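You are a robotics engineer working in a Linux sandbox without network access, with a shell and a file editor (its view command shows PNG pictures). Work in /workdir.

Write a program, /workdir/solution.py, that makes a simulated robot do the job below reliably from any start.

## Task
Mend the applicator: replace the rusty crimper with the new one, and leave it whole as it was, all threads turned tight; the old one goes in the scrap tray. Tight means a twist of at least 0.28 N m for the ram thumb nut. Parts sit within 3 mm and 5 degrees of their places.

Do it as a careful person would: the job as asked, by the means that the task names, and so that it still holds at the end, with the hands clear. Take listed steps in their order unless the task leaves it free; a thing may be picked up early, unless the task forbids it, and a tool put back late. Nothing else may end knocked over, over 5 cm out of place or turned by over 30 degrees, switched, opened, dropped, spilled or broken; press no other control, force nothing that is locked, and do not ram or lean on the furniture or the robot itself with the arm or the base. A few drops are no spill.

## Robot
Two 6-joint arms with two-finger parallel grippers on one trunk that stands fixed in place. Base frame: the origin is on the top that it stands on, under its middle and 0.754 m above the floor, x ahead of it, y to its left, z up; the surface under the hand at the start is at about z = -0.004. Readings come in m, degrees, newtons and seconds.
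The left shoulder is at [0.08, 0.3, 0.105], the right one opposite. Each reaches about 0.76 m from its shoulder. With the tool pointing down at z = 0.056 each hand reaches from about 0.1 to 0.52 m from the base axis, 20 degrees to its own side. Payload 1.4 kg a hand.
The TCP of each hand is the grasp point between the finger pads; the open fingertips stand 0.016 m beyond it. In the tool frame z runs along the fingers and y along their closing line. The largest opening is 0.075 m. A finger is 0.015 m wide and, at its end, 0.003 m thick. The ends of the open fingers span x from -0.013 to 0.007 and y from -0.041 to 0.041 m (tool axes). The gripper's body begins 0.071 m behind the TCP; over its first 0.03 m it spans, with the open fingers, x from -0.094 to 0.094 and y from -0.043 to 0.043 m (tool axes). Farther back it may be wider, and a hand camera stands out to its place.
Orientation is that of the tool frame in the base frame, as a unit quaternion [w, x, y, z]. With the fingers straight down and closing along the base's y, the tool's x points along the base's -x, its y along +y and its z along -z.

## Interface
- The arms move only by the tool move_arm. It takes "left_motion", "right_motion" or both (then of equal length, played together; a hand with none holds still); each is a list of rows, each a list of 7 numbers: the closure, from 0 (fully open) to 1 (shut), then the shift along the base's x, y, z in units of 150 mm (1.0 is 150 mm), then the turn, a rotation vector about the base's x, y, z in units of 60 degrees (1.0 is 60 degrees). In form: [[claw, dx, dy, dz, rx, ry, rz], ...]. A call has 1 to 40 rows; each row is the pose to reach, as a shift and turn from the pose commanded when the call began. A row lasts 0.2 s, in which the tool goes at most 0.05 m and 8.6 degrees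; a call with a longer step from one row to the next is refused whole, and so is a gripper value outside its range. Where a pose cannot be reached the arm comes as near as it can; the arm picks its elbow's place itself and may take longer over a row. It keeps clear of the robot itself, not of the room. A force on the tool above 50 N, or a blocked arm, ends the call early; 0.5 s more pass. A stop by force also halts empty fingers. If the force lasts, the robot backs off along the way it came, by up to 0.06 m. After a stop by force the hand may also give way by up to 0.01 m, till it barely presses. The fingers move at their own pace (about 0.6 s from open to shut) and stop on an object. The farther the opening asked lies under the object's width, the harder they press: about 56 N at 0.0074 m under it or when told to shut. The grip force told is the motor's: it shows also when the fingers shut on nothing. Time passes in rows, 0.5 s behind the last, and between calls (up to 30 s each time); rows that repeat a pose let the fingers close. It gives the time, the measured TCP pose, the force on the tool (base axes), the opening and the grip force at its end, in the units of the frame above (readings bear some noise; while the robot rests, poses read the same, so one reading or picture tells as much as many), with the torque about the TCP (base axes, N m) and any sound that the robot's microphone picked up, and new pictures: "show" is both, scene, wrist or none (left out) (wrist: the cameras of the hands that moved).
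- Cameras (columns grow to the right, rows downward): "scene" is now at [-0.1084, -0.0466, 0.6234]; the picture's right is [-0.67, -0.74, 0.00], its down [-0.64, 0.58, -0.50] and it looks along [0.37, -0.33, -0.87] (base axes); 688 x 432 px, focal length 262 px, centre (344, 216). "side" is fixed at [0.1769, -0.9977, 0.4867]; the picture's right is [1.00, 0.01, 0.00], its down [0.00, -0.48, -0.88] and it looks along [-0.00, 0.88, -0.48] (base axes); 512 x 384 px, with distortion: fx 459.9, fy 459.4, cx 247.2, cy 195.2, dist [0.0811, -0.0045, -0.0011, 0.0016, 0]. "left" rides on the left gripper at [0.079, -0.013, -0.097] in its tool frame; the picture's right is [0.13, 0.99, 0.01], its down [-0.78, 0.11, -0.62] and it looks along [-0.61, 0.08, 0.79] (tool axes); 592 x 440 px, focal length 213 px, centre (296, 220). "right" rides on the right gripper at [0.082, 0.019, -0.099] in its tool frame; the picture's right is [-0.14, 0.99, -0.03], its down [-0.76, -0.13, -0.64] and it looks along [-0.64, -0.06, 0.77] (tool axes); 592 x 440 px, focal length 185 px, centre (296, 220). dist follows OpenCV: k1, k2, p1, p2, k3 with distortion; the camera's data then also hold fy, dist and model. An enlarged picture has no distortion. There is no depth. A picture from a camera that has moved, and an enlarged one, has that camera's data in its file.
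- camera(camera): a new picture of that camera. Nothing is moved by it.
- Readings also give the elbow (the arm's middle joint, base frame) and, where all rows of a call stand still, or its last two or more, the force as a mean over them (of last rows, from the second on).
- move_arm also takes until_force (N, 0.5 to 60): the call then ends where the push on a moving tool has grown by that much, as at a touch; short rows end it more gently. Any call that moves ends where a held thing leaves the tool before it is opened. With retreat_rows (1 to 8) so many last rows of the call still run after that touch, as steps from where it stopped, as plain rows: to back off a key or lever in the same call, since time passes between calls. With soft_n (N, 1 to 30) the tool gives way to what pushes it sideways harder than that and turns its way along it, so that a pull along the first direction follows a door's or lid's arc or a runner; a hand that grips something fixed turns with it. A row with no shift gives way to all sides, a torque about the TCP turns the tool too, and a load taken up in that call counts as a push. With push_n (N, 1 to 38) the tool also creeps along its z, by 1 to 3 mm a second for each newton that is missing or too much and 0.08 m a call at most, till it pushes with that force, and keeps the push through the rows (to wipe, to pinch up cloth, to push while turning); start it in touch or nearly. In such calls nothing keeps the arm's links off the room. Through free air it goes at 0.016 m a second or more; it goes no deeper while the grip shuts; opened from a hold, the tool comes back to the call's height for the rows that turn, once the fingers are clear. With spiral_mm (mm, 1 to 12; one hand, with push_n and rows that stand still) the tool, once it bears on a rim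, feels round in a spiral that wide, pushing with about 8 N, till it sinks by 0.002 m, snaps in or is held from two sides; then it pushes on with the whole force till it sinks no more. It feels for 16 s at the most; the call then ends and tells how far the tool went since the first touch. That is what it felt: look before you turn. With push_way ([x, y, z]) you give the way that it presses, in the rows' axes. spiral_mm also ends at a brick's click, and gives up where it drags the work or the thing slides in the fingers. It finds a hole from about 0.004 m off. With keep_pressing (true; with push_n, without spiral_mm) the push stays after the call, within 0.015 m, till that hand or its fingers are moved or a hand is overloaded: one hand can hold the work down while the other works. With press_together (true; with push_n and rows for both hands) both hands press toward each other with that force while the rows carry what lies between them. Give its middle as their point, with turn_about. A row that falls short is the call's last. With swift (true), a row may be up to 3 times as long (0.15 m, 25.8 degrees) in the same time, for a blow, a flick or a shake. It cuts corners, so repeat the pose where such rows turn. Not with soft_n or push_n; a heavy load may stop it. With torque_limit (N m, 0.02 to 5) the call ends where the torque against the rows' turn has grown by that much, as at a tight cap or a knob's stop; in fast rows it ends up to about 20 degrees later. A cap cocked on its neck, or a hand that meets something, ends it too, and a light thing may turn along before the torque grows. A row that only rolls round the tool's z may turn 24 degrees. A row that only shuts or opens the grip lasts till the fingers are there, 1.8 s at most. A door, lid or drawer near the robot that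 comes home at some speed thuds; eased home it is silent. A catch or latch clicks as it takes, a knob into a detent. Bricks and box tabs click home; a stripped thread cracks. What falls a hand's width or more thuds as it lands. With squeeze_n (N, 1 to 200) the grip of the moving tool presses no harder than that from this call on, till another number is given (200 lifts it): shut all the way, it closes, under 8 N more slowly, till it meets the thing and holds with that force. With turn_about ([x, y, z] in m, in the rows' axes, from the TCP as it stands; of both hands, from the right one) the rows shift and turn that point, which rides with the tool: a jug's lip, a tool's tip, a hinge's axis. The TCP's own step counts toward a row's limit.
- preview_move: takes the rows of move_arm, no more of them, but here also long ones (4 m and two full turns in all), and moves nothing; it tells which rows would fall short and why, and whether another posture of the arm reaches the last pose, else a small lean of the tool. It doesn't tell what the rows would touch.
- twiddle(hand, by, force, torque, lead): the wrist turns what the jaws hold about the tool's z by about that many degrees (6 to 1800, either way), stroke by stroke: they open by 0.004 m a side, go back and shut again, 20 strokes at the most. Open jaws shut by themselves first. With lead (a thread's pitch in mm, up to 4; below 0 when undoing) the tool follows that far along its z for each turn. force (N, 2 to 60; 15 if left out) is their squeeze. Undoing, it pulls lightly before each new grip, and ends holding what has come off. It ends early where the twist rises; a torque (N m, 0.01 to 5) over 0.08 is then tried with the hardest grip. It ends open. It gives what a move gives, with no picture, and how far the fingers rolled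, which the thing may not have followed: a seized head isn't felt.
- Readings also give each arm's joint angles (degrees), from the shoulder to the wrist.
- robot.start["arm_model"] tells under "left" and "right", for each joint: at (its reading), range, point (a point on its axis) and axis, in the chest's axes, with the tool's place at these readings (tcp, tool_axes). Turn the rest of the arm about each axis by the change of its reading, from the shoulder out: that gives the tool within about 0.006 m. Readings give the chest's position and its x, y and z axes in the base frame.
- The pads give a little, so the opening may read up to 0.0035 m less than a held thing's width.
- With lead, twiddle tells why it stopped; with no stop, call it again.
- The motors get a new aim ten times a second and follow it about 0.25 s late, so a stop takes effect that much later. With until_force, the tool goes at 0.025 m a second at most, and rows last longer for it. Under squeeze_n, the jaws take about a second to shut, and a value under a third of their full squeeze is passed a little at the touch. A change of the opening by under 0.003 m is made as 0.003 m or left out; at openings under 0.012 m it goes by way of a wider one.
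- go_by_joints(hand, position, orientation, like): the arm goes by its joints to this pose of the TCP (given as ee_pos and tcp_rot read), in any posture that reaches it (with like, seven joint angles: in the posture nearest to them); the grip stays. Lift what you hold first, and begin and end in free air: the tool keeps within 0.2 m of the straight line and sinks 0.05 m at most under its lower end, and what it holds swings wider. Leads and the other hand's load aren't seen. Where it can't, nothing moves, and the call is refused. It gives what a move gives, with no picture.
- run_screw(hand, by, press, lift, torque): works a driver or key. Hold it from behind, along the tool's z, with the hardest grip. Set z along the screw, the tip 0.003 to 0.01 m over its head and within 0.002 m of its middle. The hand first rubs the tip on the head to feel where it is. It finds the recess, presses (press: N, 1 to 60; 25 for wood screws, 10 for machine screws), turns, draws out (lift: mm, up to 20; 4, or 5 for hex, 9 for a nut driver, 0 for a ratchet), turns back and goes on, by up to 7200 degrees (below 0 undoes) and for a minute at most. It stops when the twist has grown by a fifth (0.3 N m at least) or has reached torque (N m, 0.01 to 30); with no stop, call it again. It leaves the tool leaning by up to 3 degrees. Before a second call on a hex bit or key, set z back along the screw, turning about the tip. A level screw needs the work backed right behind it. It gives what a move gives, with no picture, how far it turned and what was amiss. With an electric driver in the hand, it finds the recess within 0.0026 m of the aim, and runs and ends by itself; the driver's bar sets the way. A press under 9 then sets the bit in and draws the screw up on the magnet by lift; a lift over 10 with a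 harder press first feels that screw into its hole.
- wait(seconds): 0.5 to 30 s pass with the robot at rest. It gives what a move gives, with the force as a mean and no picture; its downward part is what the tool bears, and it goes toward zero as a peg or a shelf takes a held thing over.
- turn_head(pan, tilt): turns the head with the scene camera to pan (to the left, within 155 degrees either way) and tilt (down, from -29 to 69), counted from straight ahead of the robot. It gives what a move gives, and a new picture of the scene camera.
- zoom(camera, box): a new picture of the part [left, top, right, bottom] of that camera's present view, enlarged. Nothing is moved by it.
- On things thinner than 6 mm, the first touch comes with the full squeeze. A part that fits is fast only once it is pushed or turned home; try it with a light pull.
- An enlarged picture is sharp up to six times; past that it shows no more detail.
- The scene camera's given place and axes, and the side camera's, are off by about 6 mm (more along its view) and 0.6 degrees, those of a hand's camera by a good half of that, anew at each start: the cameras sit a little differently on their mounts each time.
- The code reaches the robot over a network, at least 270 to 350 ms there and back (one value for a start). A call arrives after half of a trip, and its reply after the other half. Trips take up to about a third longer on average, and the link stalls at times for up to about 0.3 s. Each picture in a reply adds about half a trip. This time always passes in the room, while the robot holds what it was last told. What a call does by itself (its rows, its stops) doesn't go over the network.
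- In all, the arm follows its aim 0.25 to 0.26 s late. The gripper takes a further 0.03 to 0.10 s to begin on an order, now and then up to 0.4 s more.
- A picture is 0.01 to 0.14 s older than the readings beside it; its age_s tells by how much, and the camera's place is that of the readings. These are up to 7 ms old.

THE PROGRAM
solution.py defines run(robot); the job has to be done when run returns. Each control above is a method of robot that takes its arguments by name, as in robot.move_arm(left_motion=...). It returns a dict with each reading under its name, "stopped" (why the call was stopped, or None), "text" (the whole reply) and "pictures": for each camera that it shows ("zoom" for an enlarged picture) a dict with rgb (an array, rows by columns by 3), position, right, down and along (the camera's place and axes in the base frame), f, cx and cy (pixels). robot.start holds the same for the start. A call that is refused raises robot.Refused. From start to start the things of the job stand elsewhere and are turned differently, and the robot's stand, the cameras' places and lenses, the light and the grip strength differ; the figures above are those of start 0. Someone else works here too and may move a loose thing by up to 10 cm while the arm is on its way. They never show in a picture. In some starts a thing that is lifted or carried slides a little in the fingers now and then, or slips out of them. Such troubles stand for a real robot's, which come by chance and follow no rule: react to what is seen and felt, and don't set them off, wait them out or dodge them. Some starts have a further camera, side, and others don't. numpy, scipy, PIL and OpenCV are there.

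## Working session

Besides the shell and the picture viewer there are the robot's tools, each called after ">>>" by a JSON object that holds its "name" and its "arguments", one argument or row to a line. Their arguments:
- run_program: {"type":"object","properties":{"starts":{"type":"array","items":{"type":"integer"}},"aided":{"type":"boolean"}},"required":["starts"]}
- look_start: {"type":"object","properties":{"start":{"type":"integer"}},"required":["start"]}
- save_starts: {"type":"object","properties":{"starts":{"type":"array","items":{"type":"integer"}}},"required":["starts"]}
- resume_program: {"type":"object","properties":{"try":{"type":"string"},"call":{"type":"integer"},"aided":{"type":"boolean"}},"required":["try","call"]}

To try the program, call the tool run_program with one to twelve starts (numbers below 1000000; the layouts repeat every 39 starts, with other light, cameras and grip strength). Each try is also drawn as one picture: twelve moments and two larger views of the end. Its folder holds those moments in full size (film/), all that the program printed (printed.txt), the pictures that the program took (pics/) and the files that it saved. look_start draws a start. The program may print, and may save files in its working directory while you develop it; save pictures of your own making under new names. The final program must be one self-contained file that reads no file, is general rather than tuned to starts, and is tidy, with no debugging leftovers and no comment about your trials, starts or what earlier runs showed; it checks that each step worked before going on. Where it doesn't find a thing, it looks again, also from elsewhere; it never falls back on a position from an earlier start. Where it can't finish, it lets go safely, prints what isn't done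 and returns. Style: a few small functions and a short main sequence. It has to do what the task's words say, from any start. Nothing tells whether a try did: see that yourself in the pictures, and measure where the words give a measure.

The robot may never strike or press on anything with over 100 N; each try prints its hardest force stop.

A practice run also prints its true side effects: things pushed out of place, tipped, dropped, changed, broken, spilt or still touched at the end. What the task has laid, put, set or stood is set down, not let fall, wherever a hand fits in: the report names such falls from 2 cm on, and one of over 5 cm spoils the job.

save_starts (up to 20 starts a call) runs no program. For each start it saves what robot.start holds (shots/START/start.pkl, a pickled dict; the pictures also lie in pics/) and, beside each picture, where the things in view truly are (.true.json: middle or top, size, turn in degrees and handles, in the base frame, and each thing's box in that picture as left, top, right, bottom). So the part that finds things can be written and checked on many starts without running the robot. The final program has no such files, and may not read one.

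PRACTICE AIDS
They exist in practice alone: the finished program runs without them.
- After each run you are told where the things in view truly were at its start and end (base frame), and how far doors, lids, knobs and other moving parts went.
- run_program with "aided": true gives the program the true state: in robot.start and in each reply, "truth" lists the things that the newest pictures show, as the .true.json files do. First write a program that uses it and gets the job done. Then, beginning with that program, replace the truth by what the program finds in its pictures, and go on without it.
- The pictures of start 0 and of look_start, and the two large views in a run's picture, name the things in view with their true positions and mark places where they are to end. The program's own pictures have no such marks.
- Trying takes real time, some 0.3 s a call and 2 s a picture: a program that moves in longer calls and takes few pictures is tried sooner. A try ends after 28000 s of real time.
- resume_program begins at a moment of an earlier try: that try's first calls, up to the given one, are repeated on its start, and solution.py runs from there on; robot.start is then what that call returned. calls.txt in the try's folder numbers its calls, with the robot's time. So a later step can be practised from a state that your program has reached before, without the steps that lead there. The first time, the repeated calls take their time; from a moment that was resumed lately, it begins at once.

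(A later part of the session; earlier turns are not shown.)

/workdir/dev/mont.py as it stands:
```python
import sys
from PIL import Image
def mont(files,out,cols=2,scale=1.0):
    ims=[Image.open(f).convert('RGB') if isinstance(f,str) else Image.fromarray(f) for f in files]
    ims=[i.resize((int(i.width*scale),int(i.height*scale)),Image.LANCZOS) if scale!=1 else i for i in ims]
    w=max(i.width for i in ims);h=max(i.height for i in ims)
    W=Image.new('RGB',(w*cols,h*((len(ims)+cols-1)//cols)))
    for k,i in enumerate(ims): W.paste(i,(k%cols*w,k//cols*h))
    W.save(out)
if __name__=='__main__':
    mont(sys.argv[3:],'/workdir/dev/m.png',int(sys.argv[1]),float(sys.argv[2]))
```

View /workdir/dev/m.png

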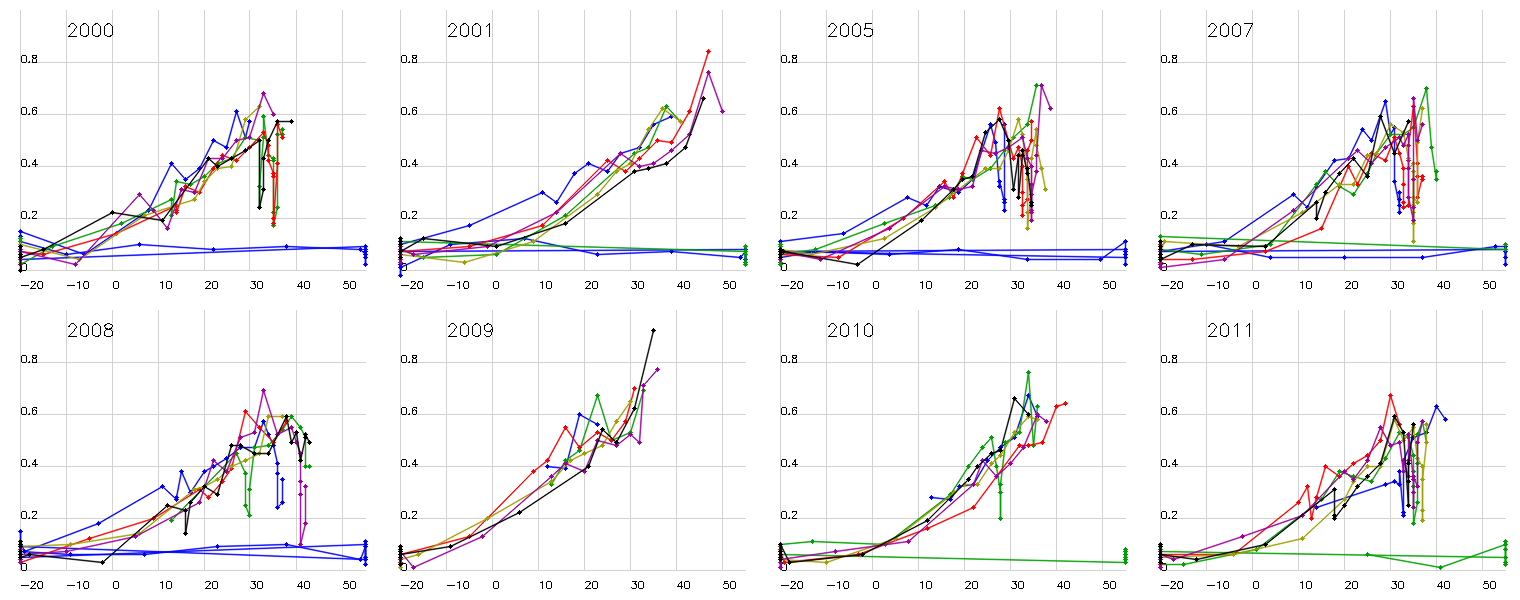

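```bash
cd /workdir; cp dev/sol.py solution.py; cmp solution.py runs/037_start2000/solution.py && echo same
```

```text
same
```

>>> {"name": "run_program", "arguments": {
  "starts": [2012,2013,2014,2015,2016,2017,2018,2019,2020,2021,2022,2023]
}}

```text
start 2012: the program ran to its end; ended at 1423 s after 603 calls; force stops 0; side effects: none; picture: runs/042_start2012/film.png
truly, at the start (base frame, m): crimper middle [0.24, -0.37, 0.016], turned -60.0 degrees; blue spacer middle [0.176, -0.213, 0.041], turned -87.0 degrees; outer punch middle [0.177, -0.227, 0.049], turned -87.0 degrees; clamp plate middle [0.176, -0.213, 0.057], turned -87.0 degrees; ram thumb nut middle [0.175, -0.188, 0.07], turned 3.0 degrees; ram thumb nut middle [0.177, -0.238, 0.069], turned -87.0 degrees; rusty crimper middle [0.177, -0.23, 0.033], turned -87.0 degrees; scrap tray top [0.128, 0.093, 0.004], turned -108.0 degrees; crimper rest middle [0.238, -0.367, 0.006], turned -60.0 degrees; pawls bin middle [0.54, 0.272, 0.06], turned -88.0 degrees; leaflet middle [0.45, -0.196, 0.125], turned -81.0 degrees; shims bin middle [0.532, 0.433, 0.06], turned -87.0 degrees; guides bin middle [0.547, 0.11, 0.06], turned -88.0 degrees; scrap tray middle [0.128, 0.093, 0.014], turned -108.0 degrees; spacers bin middle [0.574, -0.502, 0.06], turned -88.0 degrees
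truly, at the end (base frame, m): crimper middle [0.177, -0.23, 0.033], turned -87.0 degrees; blue spacer middle [0.176, -0.213, 0.041], turned -87.0 degrees; outer punch middle [0.177, -0.227, 0.049], turned -87.0 degrees; clamp plate middle [0.176, -0.213, 0.057], turned -87.0 degrees; ram thumb nut middle [0.175, -0.188, 0.069], turned -75.0 degrees; ram thumb nut middle [0.177, -0.238, 0.069], turned -76.0 degrees; rusty crimper middle [0.128, 0.091, 0.008], turned -107.0 degrees; scrap tray top [0.134, 0.091, 0.004], turned -109.0 degrees; pawls bin middle [0.54, 0.272, 0.06], turned -88.0 degrees; shims bin middle [0.532, 0.433, 0.06], turned -87.0 degrees; scrap tray middle [0.134, 0.091, 0.014], turned -109.0 degrees; guides bin middle [0.547, 0.11, 0.06], turned -88.0 degrees; crimper rest middle [0.238, -0.367, 0.006], turned -60.0 degrees; leaflet middle [0.45, -0.196, 0.125], turned -81.0 degrees
Trying again: the thumb nut is not between the fingers.
Trying again: the hand did not get to its place.
The applicator is mended.

start 2013: the program ran to its end; ended at 1365 s after 587 calls; force stops 0; side effects: none; picture: runs/042_start2013/film.png
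truly, at the start (base frame, m): crimper middle [0.392, -0.406, 0.014], turned -96.0 degrees; blue spacer middle [0.292, -0.349, 0.042], turned -84.0 degrees; outer punch middle [0.294, -0.364, 0.05], turned -84.0 degrees; clamp plate middle [0.292, -0.349, 0.059], turned -84.0 degrees; ram thumb nut middle [0.289, -0.322, 0.072], turned -135.0 degrees; ram thumb nut middle [0.295, -0.375, 0.071], turned -84.0 degrees; rusty crimper middle [0.294, -0.367, 0.033], turned -84.0 degrees; scrap tray top [0.332, -0.092, 0.001], turned -93.0 degrees; crimper rest middle [0.393, -0.402, 0.003], turned -96.0 degrees; leaflet middle [0.559, -0.318, 0.131], turned -84.0 degrees; shims bin middle [0.605, 0.321, 0.056], turned -84.0 degrees; scrap tray middle [0.332, -0.092, 0.011], turned -93.0 degrees; pawls bin middle [0.623, 0.16, 0.056], turned -84.0 degrees; washers bin middle [0.571, 0.629, 0.056], turned -83.0 degrees; guides bin middle [0.641, -0.001, 0.056], turned -84.0 degrees
truly, at the end (base frame, m): crimper middle [0.295, -0.367, 0.033], turned -84.0 degrees; blue spacer middle [0.292, -0.349, 0.042], turned -84.0 degrees; outer punch middle [0.293, -0.363, 0.05], turned -84.0 degrees; clamp plate middle [0.292, -0.349, 0.059], turned -83.0 degrees; ram thumb nut middle [0.289, -0.322, 0.071], turned -92.0 degrees; ram thumb nut middle [0.295, -0.375, 0.071], turned -172.0 degrees; rusty crimper middle [0.328, -0.09, 0.005], turned 87.0 degrees; scrap tray top [0.332, -0.092, 0.001], turned -93.0 degrees; scrap tray middle [0.332, -0.092, 0.011], turned -93.0 degrees; shims bin middle [0.605, 0.321, 0.056], turned -84.0 degrees; pawls bin middle [0.623, 0.16, 0.056], turned -84.0 degrees; crimper rest middle [0.393, -0.402, 0.003], turned -96.0 degrees; leaflet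 middle [0.559, -0.318, 0.131], turned -84.0 degrees; washers bin middle [0.571, 0.629, 0.056], turned -83.0 degrees; guides bin middle [0.641, -0.001, 0.056], turned -84.0 degrees
The applicator is mended.

start 2014: the program ran to its end; ended at 1508 s after 603 calls; force stops 0; side effects: none; picture: runs/042_start2014/film.png
truly, at the start (base frame, m): crimper middle [0.348, -0.409, 0.008], turned -87.0 degrees; blue spacer middle [0.278, -0.194, 0.035], turned -88.0 degrees; outer punch middle [0.279, -0.209, 0.043], turned -88.0 degrees; clamp plate middle [0.278, -0.194, 0.052], turned -88.0 degrees; ram thumb nut middle [0.278, -0.168, 0.064], turned -88.0 degrees; ram thumb nut middle [0.279, -0.221, 0.064], turned -88.0 degrees; rusty crimper middle [0.279, -0.212, 0.027], turned -88.0 degrees; scrap tray top [0.187, 0.087, -0.005], turned -75.0 degrees; leaflet middle [0.518, -0.186, 0.126], turned -90.0 degrees; crimper rest middle [0.348, -0.405, -0.003], turned -87.0 degrees; pawls bin middle [0.65, 0.285, 0.049], turned -89.0 degrees; shims bin middle [0.645, 0.447, 0.049], turned -88.0 degrees; scrap tray middle [0.187, 0.087, 0.005], turned -75.0 degrees; guides bin middle [0.655, 0.123, 0.049], turned -89.0 degrees; spacers bin middle [0.672, -0.489, 0.049], turned -89.0 degrees
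truly, at the end (base frame, m): crimper middle [0.278, -0.212, 0.027], turned -88.0 degrees; blue spacer middle [0.279, -0.194, 0.035], turned -88.0 degrees; outer punch middle [0.279, -0.209, 0.043], turned -88.0 degrees; clamp plate middle [0.279, -0.194, 0.052], turned -88.0 degrees; ram thumb nut middle [0.278, -0.168, 0.064], turned -18.0 degrees; ram thumb nut middle [0.279, -0.221, 0.064], turned -8.0 degrees; rusty crimper middle [0.188, 0.081, -0.001], turned 104.0 degrees; scrap tray top [0.19, 0.088, -0.005], turned -75.0 degrees; scrap tray middle [0.19, 0.088, 0.005], turned -75.0 degrees; pawls bin middle [0.65, 0.285, 0.049], turned -89.0 degrees; shims bin middle [0.645, 0.447, 0.049], turned -88.0 degrees; guides bin middle [0.655, 0.123, 0.049], turned -89.0 degrees; leaflet middle [0.518, -0.186, 0.126], turned -90.0 degrees; crimper rest middle [0.348, -0.405, -0.003], turned -87.0 degrees
The applicator is mended.

start 2015: the program ran to its end; ended at 1256 s after 538 calls; force stops 0; side effects: none; picture: runs/042_start2015/film.png
truly, at the start (base frame, m): crimper middle [0.231, 0.131, 0.01], turned -134.0 degrees; blue spacer middle [0.218, 0.347, 0.036], turned -95.0 degrees; outer punch middle [0.217, 0.333, 0.044], turned -95.0 degrees; clamp plate middle [0.218, 0.347, 0.052], turned -95.0 degrees; ram thumb nut middle [0.22, 0.373, 0.065], turned -83.0 degrees; ram thumb nut middle [0.216, 0.322, 0.064], turned -95.0 degrees; rusty crimper middle [0.217, 0.33, 0.028], turned -95.0 degrees; scrap tray top [0.307, 0.58, -0.002], turned -65.0 degrees; leaflet middle [0.486, 0.326, 0.127], turned -95.0 degrees; anvils bin middle [0.553, -0.311, 0.058], turned -94.0 degrees; crimper rest middle [0.234, 0.134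, 0.0], turned -134.0 degrees; dowels bin middle [0.565, -0.149, 0.058], turned -94.0 degrees; scrap tray middle [0.307, 0.58, 0.008], turned -65.0 degrees; spacers bin middle [0.578, 0.012, 0.058], turned -95.0 degrees
truly, at the end (base frame, m): crimper middle [0.216, 0.331, 0.028], turned -95.0 degrees; blue spacer middle [0.218, 0.348, 0.036], turned -94.0 degrees; outer punch middle [0.217, 0.333, 0.044], turned -94.0 degrees; clamp plate middle [0.218, 0.348, 0.052], turned -94.0 degrees; ram thumb nut middle [0.22, 0.373, 0.064], turned -125.0 degrees; ram thumb nut middle [0.216, 0.322, 0.064], turned -44.0 degrees; rusty crimper middle [0.306, 0.577, 0.002], turned 114.0 degrees; scrap tray top [0.307, 0.58, -0.002], turned -65.0 degrees; anvils bin middle [0.553, -0.311, 0.058], turned -94.0 degrees; scrap tray middle [0.307, 0.58, 0.009], turned -65.0 degrees; dowels bin middle [0.565, -0.149, 0.058], turned -94.0 degrees; leaflet middle [0.486, 0.326, 0.127], turned -95.0 degrees; spacers bin middle [0.578, 0.012, 0.058], turned -95.0 degrees; crimper rest middle [0.234, 0.134, 0.0], turned -134.0 degrees
The applicator is mended.

start 2016: the program ran to its end; ended at 1264 s after 551 calls; force stops 0; side effects: none; picture: runs/042_start2016/film.png
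truly, at the start (base frame, m): crimper middle [0.109, 0.14, 0.013], turned -104.0 degrees; blue spacer middle [0.249, 0.317, 0.036], turned -96.0 degrees; outer punch middle [0.248, 0.304, 0.044], turned -96.0 degrees; clamp plate middle [0.249, 0.317, 0.051], turned -96.0 degrees; ram thumb nut middle [0.252, 0.341, 0.063], turned -131.0 degrees; ram thumb nut middle [0.247, 0.294, 0.062], turned -96.0 degrees; rusty crimper middle [0.248, 0.301, 0.028], turned -96.0 degrees; scrap tray top [0.163, 0.457, 0.0], turned -129.0 degrees; leaflet middle [0.516, 0.288, 0.127], turned -96.0 degrees; anvils bin middle [0.564, -0.351, 0.058], turned -95.0 degrees; dowels bin middle [0.581, -0.19, 0.058], turned -96.0 degrees; scrap tray middle [0.163, 0.457, 0.011], turned -129.0 degrees; crimper rest middle [0.115, 0.135, 0.002], turned -75.0 degrees; spacers bin middle [0.599, -0.029, 0.058], turned -97.0 degrees; guides bin middle [0.665, 0.579, 0.058], turned -97.0 degrees
truly, at the end (base frame, m): crimper middle [0.248, 0.302, 0.028], turned -96.0 degrees; blue spacer middle [0.25, 0.317, 0.036], turned -96.0 degrees; outer punch middle [0.248, 0.305, 0.044], turned -96.0 degrees; clamp plate middle [0.25, 0.318, 0.051], turned -96.0 degrees; ram thumb nut middle [0.252, 0.341, 0.062], turned -132.0 degrees; ram thumb nut middle [0.247, 0.294, 0.062], turned 8.0 degrees; rusty crimper middle [0.162, 0.455, 0.004], turned 51.0 degrees; scrap tray middle [0.163, 0.457, 0.011], turned -129.0 degrees; anvils bin middle [0.564, -0.351, 0.058], turned -95.0 degrees; dowels bin middle [0.581, -0.19, 0.058], turned -96.0 degrees; spacers bin middle [0.599, -0.029, 0.058], turned -97.0 degrees; crimper rest middle [0.115, 0.135, 0.002], turned -75.0 degrees; leaflet middle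 [0.516, 0.288, 0.127], turned -96.0 degrees
The applicator is mended.

start 2017: the program ran to its end; ended at 1462 s after 597 calls; force stops 0; side effects: none; picture: runs/042_start2017/film.png
truly, at the start (base frame, m): crimper middle [0.255, -0.052, 0.01], turned -65.0 degrees; blue spacer middle [0.294, 0.175, 0.035], turned -95.0 degrees; outer punch middle [0.292, 0.161, 0.043], turned -95.0 degrees; clamp plate middle [0.294, 0.175, 0.051], turned -95.0 degrees; ram thumb nut middle [0.296, 0.199, 0.062], turned -95.0 degrees; ram thumb nut middle [0.291, 0.15, 0.062], turned -95.0 degrees; rusty crimper middle [0.292, 0.158, 0.027], turned -95.0 degrees; scrap tray top [0.37, 0.39, -0.002], turned -95.0 degrees; scrap tray middle [0.37, 0.39, 0.008], turned -95.0 degrees; leaflet middle [0.561, 0.15, 0.137], turned -95.0 degrees; dowels bin middle [0.635, -0.326, 0.055], turned -95.0 degrees; spacers bin middle [0.65, -0.165, 0.055], turned -96.0 degrees; crimper rest middle [0.253, -0.049, 0.0], turned -65.0 degrees; anvils bin middle [0.62, -0.488, 0.055], turned -94.0 degrees; guides bin middle [0.705, 0.444, 0.055], turned -96.0 degrees
truly, at the end (base frame, m): crimper middle [0.292, 0.159, 0.027], turned -95.0 degrees; blue spacer middle [0.293, 0.174, 0.035], turned -95.0 degrees; outer punch middle [0.293, 0.162, 0.043], turned -95.0 degrees; clamp plate middle [0.294, 0.175, 0.051], turned -95.0 degrees; ram thumb nut middle [0.296, 0.199, 0.062], turned 4.0 degrees; ram thumb nut middle [0.291, 0.15, 0.062], turned 7.0 degrees; rusty crimper middle [0.369, 0.389, 0.002], turned 84.0 degrees; scrap tray top [0.374, 0.389, -0.002], turned -95.0 degrees; scrap tray middle [0.374, 0.389, 0.008], turned -95.0 degrees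; dowels bin middle [0.635, -0.326, 0.055], turned -95.0 degrees; spacers bin middle [0.65, -0.165, 0.055], turned -96.0 degrees; crimper rest middle [0.253, -0.049, 0.0], turned -65.0 degrees; anvils bin middle [0.62, -0.488, 0.055], turned -94.0 degrees; leaflet middle [0.561, 0.15, 0.137], turned -95.0 degrees
Trying again: the new crimper is not between the fingers.
Trying again: the clamp plate is not between the fingers.
The applicator is mended.

start 2018: the program ran to its end; ended at 1392 s after 634 calls; force stops 0; side effects: none; picture: runs/042_start2018/film.png
truly, at the start (base frame, m): crimper middle [0.05, 0.136, 0.009], turned -71.0 degrees; blue spacer middle [0.216, 0.221, 0.037], turned -89.0 degrees; outer punch middle [0.216, 0.206, 0.045], turned -89.0 degrees; clamp plate middle [0.216, 0.221, 0.054], turned -89.0 degrees; ram thumb nut middle [0.215, 0.248, 0.069], turned 0.0 degrees; ram thumb nut middle [0.216, 0.194, 0.068], turned 165.0 degrees; rusty crimper middle [0.216, 0.203, 0.028], turned -89.0 degrees; scrap tray top [0.11, 0.484, -0.004], turned -141.0 degrees; leaflet middle [0.488, 0.233, 0.122], turned -86.0 degrees; dowels bin middle [0.612, -0.236, 0.051], turned -88.0 degrees; anvils bin middle [0.616, -0.398, 0.051], turned -88.0 degrees; scrap tray middle [0.11, 0.484, 0.006], turned -141.0 degrees; spacers bin middle [0.608, -0.075, 0.051], turned -89.0 degrees; crimper rest middle [0.049, 0.14, -0.002], turned -71.0 degrees; guides bin middle [0.593, 0.537, 0.051], turned -89.0 degrees
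truly, at the end (base frame, m): crimper middle [0.217, 0.203, 0.028], turned -88.0 degrees; blue spacer middle [0.216, 0.221, 0.037], turned -89.0 degrees; outer punch middle [0.217, 0.206, 0.045], turned -88.0 degrees; clamp plate middle [0.215, 0.221, 0.054], turned -89.0 degrees; ram thumb nut middle [0.215, 0.248, 0.066], turned -170.0 degrees; ram thumb nut middle [0.216, 0.194, 0.066], turned -143.0 degrees; rusty crimper middle [0.11, 0.482, 0.0], turned 39.0 degrees; scrap tray top [0.11, 0.484, -0.004], turned -141.0 degrees; dowels bin middle [0.612, -0.236, 0.051], turned -88.0 degrees; scrap tray middle [0.11, 0.484, 0.006], turned -141.0 degrees; leaflet middle [0.488, 0.233, 0.122], turned -86.0 degrees; anvils bin middle [0.616, -0.398, 0.051], turned -88.0 degrees; spacers bin middle [0.608, -0.075, 0.051], turned -89.0 degrees; crimper rest middle [0.049, 0.143, -0.002], turned -71.0 degrees; guides bin middle [0.593, 0.537, 0.051], turned -89.0 degrees
The applicator is mended.

start 2019: the program ran to its end; ended at 1523 s after 612 calls; force stops 0; side effects: none; picture: runs/042_start2019/film.png
truly, at the start (base frame, m): crimper middle [0.332, 0.124, 0.013], turned -84.0 degrees; blue spacer middle [0.229, 0.348, 0.039], turned -86.0 degrees; outer punch middle [0.23, 0.333, 0.047], turned -86.0 degrees; clamp plate middle [0.229, 0.348, 0.055], turned -86.0 degrees; ram thumb nut middle [0.227, 0.373, 0.067], turned -86.0 degrees; ram thumb nut middle [0.23, 0.322, 0.068], turned 86.0 degrees; rusty crimper middle [0.23, 0.33, 0.031], turned -86.0 degrees; scrap tray top [0.158, 0.648, -0.001], turned -70.0 degrees; leaflet middle [0.481, 0.37, 0.124], turned -86.0 degrees; crimper rest middle [0.332, 0.128, 0.002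], turned -84.0 degrees; anvils bin middle [0.654, -0.255, 0.06], turned -85.0 degrees; dowels bin middle [0.643, -0.094, 0.06], turned -86.0 degrees; spacers bin middle [0.633, 0.068, 0.06], turned -87.0 degrees; scrap tray middle [0.158, 0.648, 0.009], turned -70.0 degrees; guides bin middle [0.593, 0.679, 0.06], turned -87.0 degrees
truly, at the end (base frame, m): crimper middle [0.229, 0.33, 0.031], turned -86.0 degrees; blue spacer middle [0.228, 0.347, 0.039], turned -86.0 degrees; outer punch middle [0.23, 0.334, 0.047], turned -86.0 degrees; clamp plate middle [0.228, 0.348, 0.055], turned -86.0 degrees; ram thumb nut middle [0.227, 0.373, 0.067], turned -44.0 degrees; ram thumb nut middle [0.23, 0.322, 0.067], turned -86.0 degrees; rusty crimper middle [0.156, 0.646, 0.004], turned 110.0 degrees; scrap tray top [0.158, 0.648, 0.0], turned -70.0 degrees; scrap tray middle [0.158, 0.648, 0.009], turned -70.0 degrees; anvils bin middle [0.654, -0.255, 0.06], turned -85.0 degrees; dowels bin middle [0.643, -0.094, 0.06], turned -86.0 degrees; leaflet middle [0.481, 0.37, 0.124], turned -86.0 degrees; crimper rest middle [0.332, 0.128, 0.002], turned -84.0 degrees; spacers bin middle [0.633, 0.068, 0.06], turned -87.0 degrees
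The applicator is mended.

start 2020: the program ran to its end; ended at 1280 s after 557 calls; force stops 0; side effects: none; picture: runs/042_start2020/film.png
truly, at the start (base frame, m): crimper middle [0.306, -0.021, 0.014], turned -130.0 degrees; blue spacer middle [0.267, 0.172, 0.043], turned -94.0 degrees; outer punch middle [0.266, 0.157, 0.052], turned -94.0 degrees; clamp plate middle [0.267, 0.172, 0.061], turned -94.0 degrees; ram thumb nut middle [0.269, 0.199, 0.074], turned -75.0 degrees; ram thumb nut middle [0.265, 0.145, 0.073], turned 49.0 degrees; rusty crimper middle [0.266, 0.154, 0.035], turned -94.0 degrees; scrap tray top [0.326, 0.417, 0.002], turned -128.0 degrees; scrap tray middle [0.326, 0.417, 0.011], turned -128.0 degrees; leaflet middle [0.565, 0.151, 0.128], turned -95.0 degrees; dowels bin middle [0.616, -0.323, 0.055], turned -94.0 degrees; spacers bin middle [0.628, -0.161, 0.055], turned -95.0 degrees; anvils bin middle [0.603, -0.484, 0.055], turned -94.0 degrees; crimper rest middle [0.308, -0.018, 0.004], turned -130.0 degrees; guides bin middle [0.675, 0.449, 0.055], turned -95.0 degrees; pawls bin middle [0.687, 0.611, 0.055], turned -95.0 degrees
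truly, at the end (base frame, m): crimper middle [0.267, 0.154, 0.035], turned -94.0 degrees; blue spacer middle [0.267, 0.172, 0.043], turned -95.0 degrees; outer punch middle [0.267, 0.158, 0.052], turned -94.0 degrees; clamp plate middle [0.267, 0.173, 0.06], turned -95.0 degrees; ram thumb nut middle [0.269, 0.199, 0.073], turned -152.0 degrees; ram thumb nut middle [0.265, 0.145, 0.073], turned -155.0 degrees; rusty crimper middle [0.324, 0.415, 0.006], turned 51.0 degrees; scrap tray top [0.326, 0.417, 0.002], turned -128.0 degrees; scrap tray middle [0.326, 0.417, 0.011], turned -128.0 degrees; dowels bin middle [0.616, -0.323, 0.055], turned -94.0 degrees; spacers bin middle [0.628, -0.161, 0.055], turned -95.0 degrees; anvils bin middle [0.603, -0.484, 0.055], turned -94.0 degrees; crimper rest middle [0.308, -0.018, 0.004], turned -130.0 degrees; leaflet middle [0.565, 0.151, 0.128], turned -95.0 degrees; guides bin middle [0.675, 0.449, 0.055], turned -95.0 degrees
The applicator is mended.

start 2021: the program ran to its end; ended at 1460 s after 643 calls; force stops 0; side effects: none; picture: runs/042_start2021/film.png
truly, at the start (base frame, m): crimper middle [0.295, 0.148, 0.011], turned 65.0 degrees; blue spacer middle [0.233, 0.315, 0.037], turned -95.0 degrees; outer punch middle [0.231, 0.301, 0.045], turned -95.0 degrees; clamp plate middle [0.233, 0.315, 0.053], turned -95.0 degrees; ram thumb nut middle [0.235, 0.341, 0.065], turned -95.0 degrees; ram thumb nut middle [0.23, 0.29, 0.066], turned -136.0 degrees; rusty crimper middle [0.231, 0.298, 0.029], turned -95.0 degrees; scrap tray top [0.146, 0.466, -0.002], turned -127.0 degrees; leaflet middle [0.5, 0.293, 0.133], turned -95.0 degrees; anvils bin middle [0.563, -0.345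, 0.054], turned -94.0 degrees; crimper rest middle [0.295, 0.165, 0.0], turned -116.0 degrees; dowels bin middle [0.576, -0.183, 0.054], turned -94.0 degrees; scrap tray middle [0.146, 0.466, 0.009], turned -127.0 degrees; spacers bin middle [0.59, -0.022, 0.054], turned -95.0 degrees; guides bin middle [0.642, 0.588, 0.054], turned -95.0 degrees
truly, at the end (base frame, m): crimper middle [0.231, 0.299, 0.029], turned -95.0 degrees; blue spacer middle [0.232, 0.315, 0.037], turned -95.0 degrees; outer punch middle [0.231, 0.301, 0.045], turned -95.0 degrees; clamp plate middle [0.232, 0.315, 0.053], turned -95.0 degrees; ram thumb nut middle [0.235, 0.341, 0.065], turned -145.0 degrees; ram thumb nut middle [0.23, 0.29, 0.065], turned -163.0 degrees; rusty crimper middle [0.146, 0.464, 0.002], turned 53.0 degrees; scrap tray top [0.146, 0.466, -0.002], turned -127.0 degrees; scrap tray middle [0.146, 0.466, 0.009], turned -127.0 degrees; anvils bin middle [0.563, -0.345, 0.054], turned -94.0 degrees; dowels bin middle [0.576, -0.183, 0.054], turned -94.0 degrees; crimper rest middle [0.294, 0.165, 0.0], turned -116.0 degrees; leaflet middle [0.5, 0.293, 0.133], turned -95.0 degrees; spacers bin middle [0.59, -0.022, 0.054], turned -95.0 degrees
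Trying again: the thumb nut is not between the fingers.
Trying again: the hand did not get to its place.
The applicator is mended.

start 2022: the program ran to its end; ended at 1510 s after 613 calls; force stops 0; side effects: none; picture: runs/042_start2022/film.png
truly, at the start (base frame, m): crimper middle [0.126, 0.058, 0.012], turned -100.0 degrees; blue spacer middle [0.288, 0.153, 0.036], turned -96.0 degrees; outer punch middle [0.287, 0.14, 0.044], turned -96.0 degrees; clamp plate middle [0.288, 0.153, 0.051], turned -96.0 degrees; ram thumb nut middle [0.291, 0.178, 0.063], turned -96.0 degrees; ram thumb nut middle [0.286, 0.129, 0.063], turned -96.0 degrees; rusty crimper middle [0.287, 0.137, 0.028], turned -96.0 degrees; scrap tray top [0.335, 0.398, -0.001], turned -86.0 degrees; scrap tray middle [0.335, 0.398, 0.009], turned -86.0 degrees; leaflet middle [0.556, 0.127, 0.132], turned -96.0 degrees; dowels bin middle [0.627, -0.35, 0.058], turned -95.0 degrees; spacers bin middle [0.642, -0.188, 0.058], turned -96.0 degrees; anvils bin middle [0.611, -0.511, 0.058], turned -95.0 degrees; guides bin middle [0.701, 0.421, 0.058], turned -96.0 degrees; crimper rest middle [0.135, 0.057, 0.001], turned -72.0 degrees; pawls bin middle [0.717, 0.582, 0.058], turned -96.0 degrees
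truly, at the end (base frame, m): crimper middle [0.287, 0.137, 0.028], turned -95.0 degrees; blue spacer middle [0.288, 0.154, 0.036], turned -95.0 degrees; outer punch middle [0.287, 0.14, 0.044], turned -95.0 degrees; clamp plate middle [0.288, 0.153, 0.051], turned -95.0 degrees; ram thumb nut middle [0.291, 0.178, 0.063], turned -176.0 degrees; ram thumb nut middle [0.286, 0.129, 0.063], turned -174.0 degrees; rusty crimper middle [0.333, 0.394, 0.003], turned 94.0 degrees; scrap tray top [0.335, 0.398, -0.001], turned -86.0 degrees; scrap tray middle [0.335, 0.398, 0.009], turned -86.0 degrees; dowels bin middle [0.627, -0.35, 0.058], turned -95.0 degrees; spacers bin middle [0.642, -0.188, 0.058], turned -96.0 degrees; anvils bin middle [0.611, -0.511, 0.058], turned -95.0 degrees; crimper rest middle [0.136, 0.057, 0.001], turned -72.0 degrees; leaflet middle [0.556, 0.127, 0.132], turned -96.0 degrees
Trying again: the outer punch is not between the fingers.
The applicator is mended.

start 2023: the program ran to its end; ended at 1415 s after 622 calls; force stops 0; side effects: none; picture: runs/042_start2023/film.png
truly, at the start (base frame, m): crimper middle [0.212, 0.073, 0.007], turned -99.0 degrees; blue spacer middle [0.245, 0.334, 0.03], turned -92.0 degrees; outer punch middle [0.245, 0.321, 0.037], turned -92.0 degrees; clamp plate middle [0.245, 0.334, 0.045], turned -92.0 degrees; ram thumb nut middle [0.246, 0.358, 0.057], turned -164.0 degrees; ram thumb nut middle [0.244, 0.31, 0.056], turned -92.0 degrees; rusty crimper middle [0.244, 0.318, 0.022], turned -92.0 degrees; scrap tray top [0.174, 0.554, -0.006], turned -125.0 degrees; leaflet middle [0.447, 0.329, 0.119], turned -92.0 degrees; anvils bin middle [0.61, -0.308, 0.048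], turned -91.0 degrees; crimper rest middle [0.21, 0.087, -0.003], turned -91.0 degrees; dowels bin middle [0.615, -0.147, 0.048], turned -91.0 degrees; scrap tray middle [0.174, 0.554, 0.004], turned -125.0 degrees; spacers bin middle [0.62, 0.015, 0.048], turned -92.0 degrees
truly, at the end (base frame, m): crimper middle [0.244, 0.318, 0.022], turned -92.0 degrees; blue spacer middle [0.245, 0.334, 0.03], turned -92.0 degrees; outer punch middle [0.245, 0.321, 0.037], turned -92.0 degrees; clamp plate middle [0.245, 0.334, 0.045], turned -92.0 degrees; ram thumb nut middle [0.246, 0.358, 0.056], turned -104.0 degrees; ram thumb nut middle [0.244, 0.31, 0.056], turned -79.0 degrees; rusty crimper middle [0.177, 0.554, -0.002], turned 55.0 degrees; scrap tray top [0.173, 0.555, -0.006], turned -125.0 degrees; scrap tray middle [0.173, 0.555, 0.004], turned -125.0 degrees; anvils bin middle [0.61, -0.308, 0.048], turned -91.0 degrees; dowels bin middle [0.615, -0.147, 0.048], turned -91.0 degrees; leaflet middle [0.447, 0.329, 0.119], turned -92.0 degrees; spacers bin middle [0.62, 0.015, 0.048], turned -92.0 degrees; crimper rest middle [0.21, 0.087, -0.003], turned -91.0 degrees
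Trying again: the clamp plate is not between the fingers.
The applicator is mended.
```

```bash
cd /workdir; for s in 2012 2021; do ls runs/042_start$s/pics | grep png | sed 's/.png//; s/_zoom/z/; s/_left/c/; s/_right/c/' | tr '\n' ' ' | fold -w 220; echo; done
```

```text
000c 000c 000_scene 000_side 001c 002c 004c 008z 010z 011z 014z 016z 019z 021z 024z 027z 029z 032z 035c 036z 037z 040c 041z 044c 045z 046c 049c 143z 146c 210c 211z 212z 214c 216z 220c 236z 241c 259z 264c 278z 282c 283z 2
84c 295c 296z 297c 309c 314z 318c 319z 320c 327c 332z 344z 349z 355z 356z 365z 366z 372z 380z 381z 390z 391z 396z 402z 403z 413z 414z 419z 428z 429z 436z 437z 440z 448z 449z 543z 544z 547z 555z 556z 660z 662z 
000c 000c 000_scene 000_side 001c 002c 004c 008z 010z 011z 014z 016z 019z 021z 024z 026z 029z 032z 035c 036z 037z 041c 042z 045c 046z 047z 048z 050c 051z 053c 055c 120z 124c 199c 200z 201z 204c 205z 207c 249z 254c 272z 2
77c 291z 296c 311z 314c 315z 316c 325c 331z 334c 335z 336c 341z 351z 352z 360z 361z 367z 377z 386z 387z 394z 395z 400z 406z 407z 415z 416z 421z 424c 425z 426z 428c 429z 435z 445z 446z 455z 456z 460z 469z 470z 568z 569z 5
72z 579z 580z 702z 703z 
```

```bash
cd /workdir/runs; python /workdir/dev/mont.py 4 0.62 042_start2012/pics/{212_zoom,216_zoom,236_zoom,662_zoom}.png 042_start2021/pics/{201_zoom,205_zoom,249_zoom,703_zoom}.png; for s in 2012 2021; do awk '$1>=150 && $1<=215{printf "%s:%.1f:%s ", $1,$2-p,substr($4,1,1)} {p=$2}' 042_start$s/calls.txt | fold -w 220; echo; done
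```

```text
150:1.5:m 151:1.6:m 152:1.5:m 153:3.0:m 154:3.7:m 155:1.4:m 156:6.7:m 157:1.5:m 158:1.6:m 159:1.5:m 160:3.0:m 161:3.8:m 162:1.5:m 163:6.8:m 164:1.4:m 165:1.5:m 166:8.8:m 167:1.8:m 168:1.8:m 169:2.0:m 170:1.5:m 171:0.3:c 
172:0.6:z 173:8.5:z 174:7.8:m 175:0.3:c 176:0.7:z 177:1.2:p 178:0.4:p 179:4.1:m 180:0.3:c 181:0.8:p 182:0.4:p 183:0.3:p 184:2.9:m 185:1.5:m 186:3.9:m 187:3.6:m 188:3.7:m 189:1.4:m 190:2.4:m 191:3.9:m 192:2.0:m 193:1.5:m 
194:1.9:m 195:0.3:z 196:1.2:p 197:0.4:p 198:4.4:m 199:1.4:m 200:0.3:c 201:0.7:p 202:0.4:p 203:0.3:p 204:0.4:p 205:0.3:p 206:2.8:m 207:1.7:m 208:3.9:m 209:3.6:m 210:3.7:m 211:1.5:m 212:2.6:m 213:3.6:m 214:2.3:m 215:1.2:m 
150:2.8:m 151:3.6:m 152:1.4:m 153:6.7:m 154:1.5:m 155:1.4:m 156:0.6:m 157:1.5:m 158:1.8:m 159:5.6:m 160:1.6:m 161:0.3:c 162:0.7:z 163:9.0:z 164:5.4:m 165:0.3:c 166:0.7:z 167:6.1:m 168:0.3:c 169:0.7:p 170:0.4:p 171:5.6:m 
172:3.6:m 173:4.1:m 174:1.4:m 175:6.8:m 176:1.4:m 177:2.9:m 178:3.7:m 179:3.6:m 180:1.4:m 181:6.3:m 182:1.4:m 183:2.4:m 184:3.6:m 185:3.7:m 186:3.6:m 187:1.4:m 188:6.7:m 189:1.4:m 190:2.9:m 191:3.7:m 192:1.4:m 193:6.7:m 
194:1.4:m 195:2.9:m 196:3.7:m 197:1.4:m 198:6.6:m 199:1.5:m 200:1.4:m 201:8.8:m 202:1.2:m 203:2.0:m 204:1.6:m 205:1.9:m 206:0.3:z 207:1.2:p 208:0.3:p 209:5.7:m 210:1.4:m 211:0.3:c 212:0.7:p 213:0.3:p 214:0.4:p 215:0.3:p 
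```

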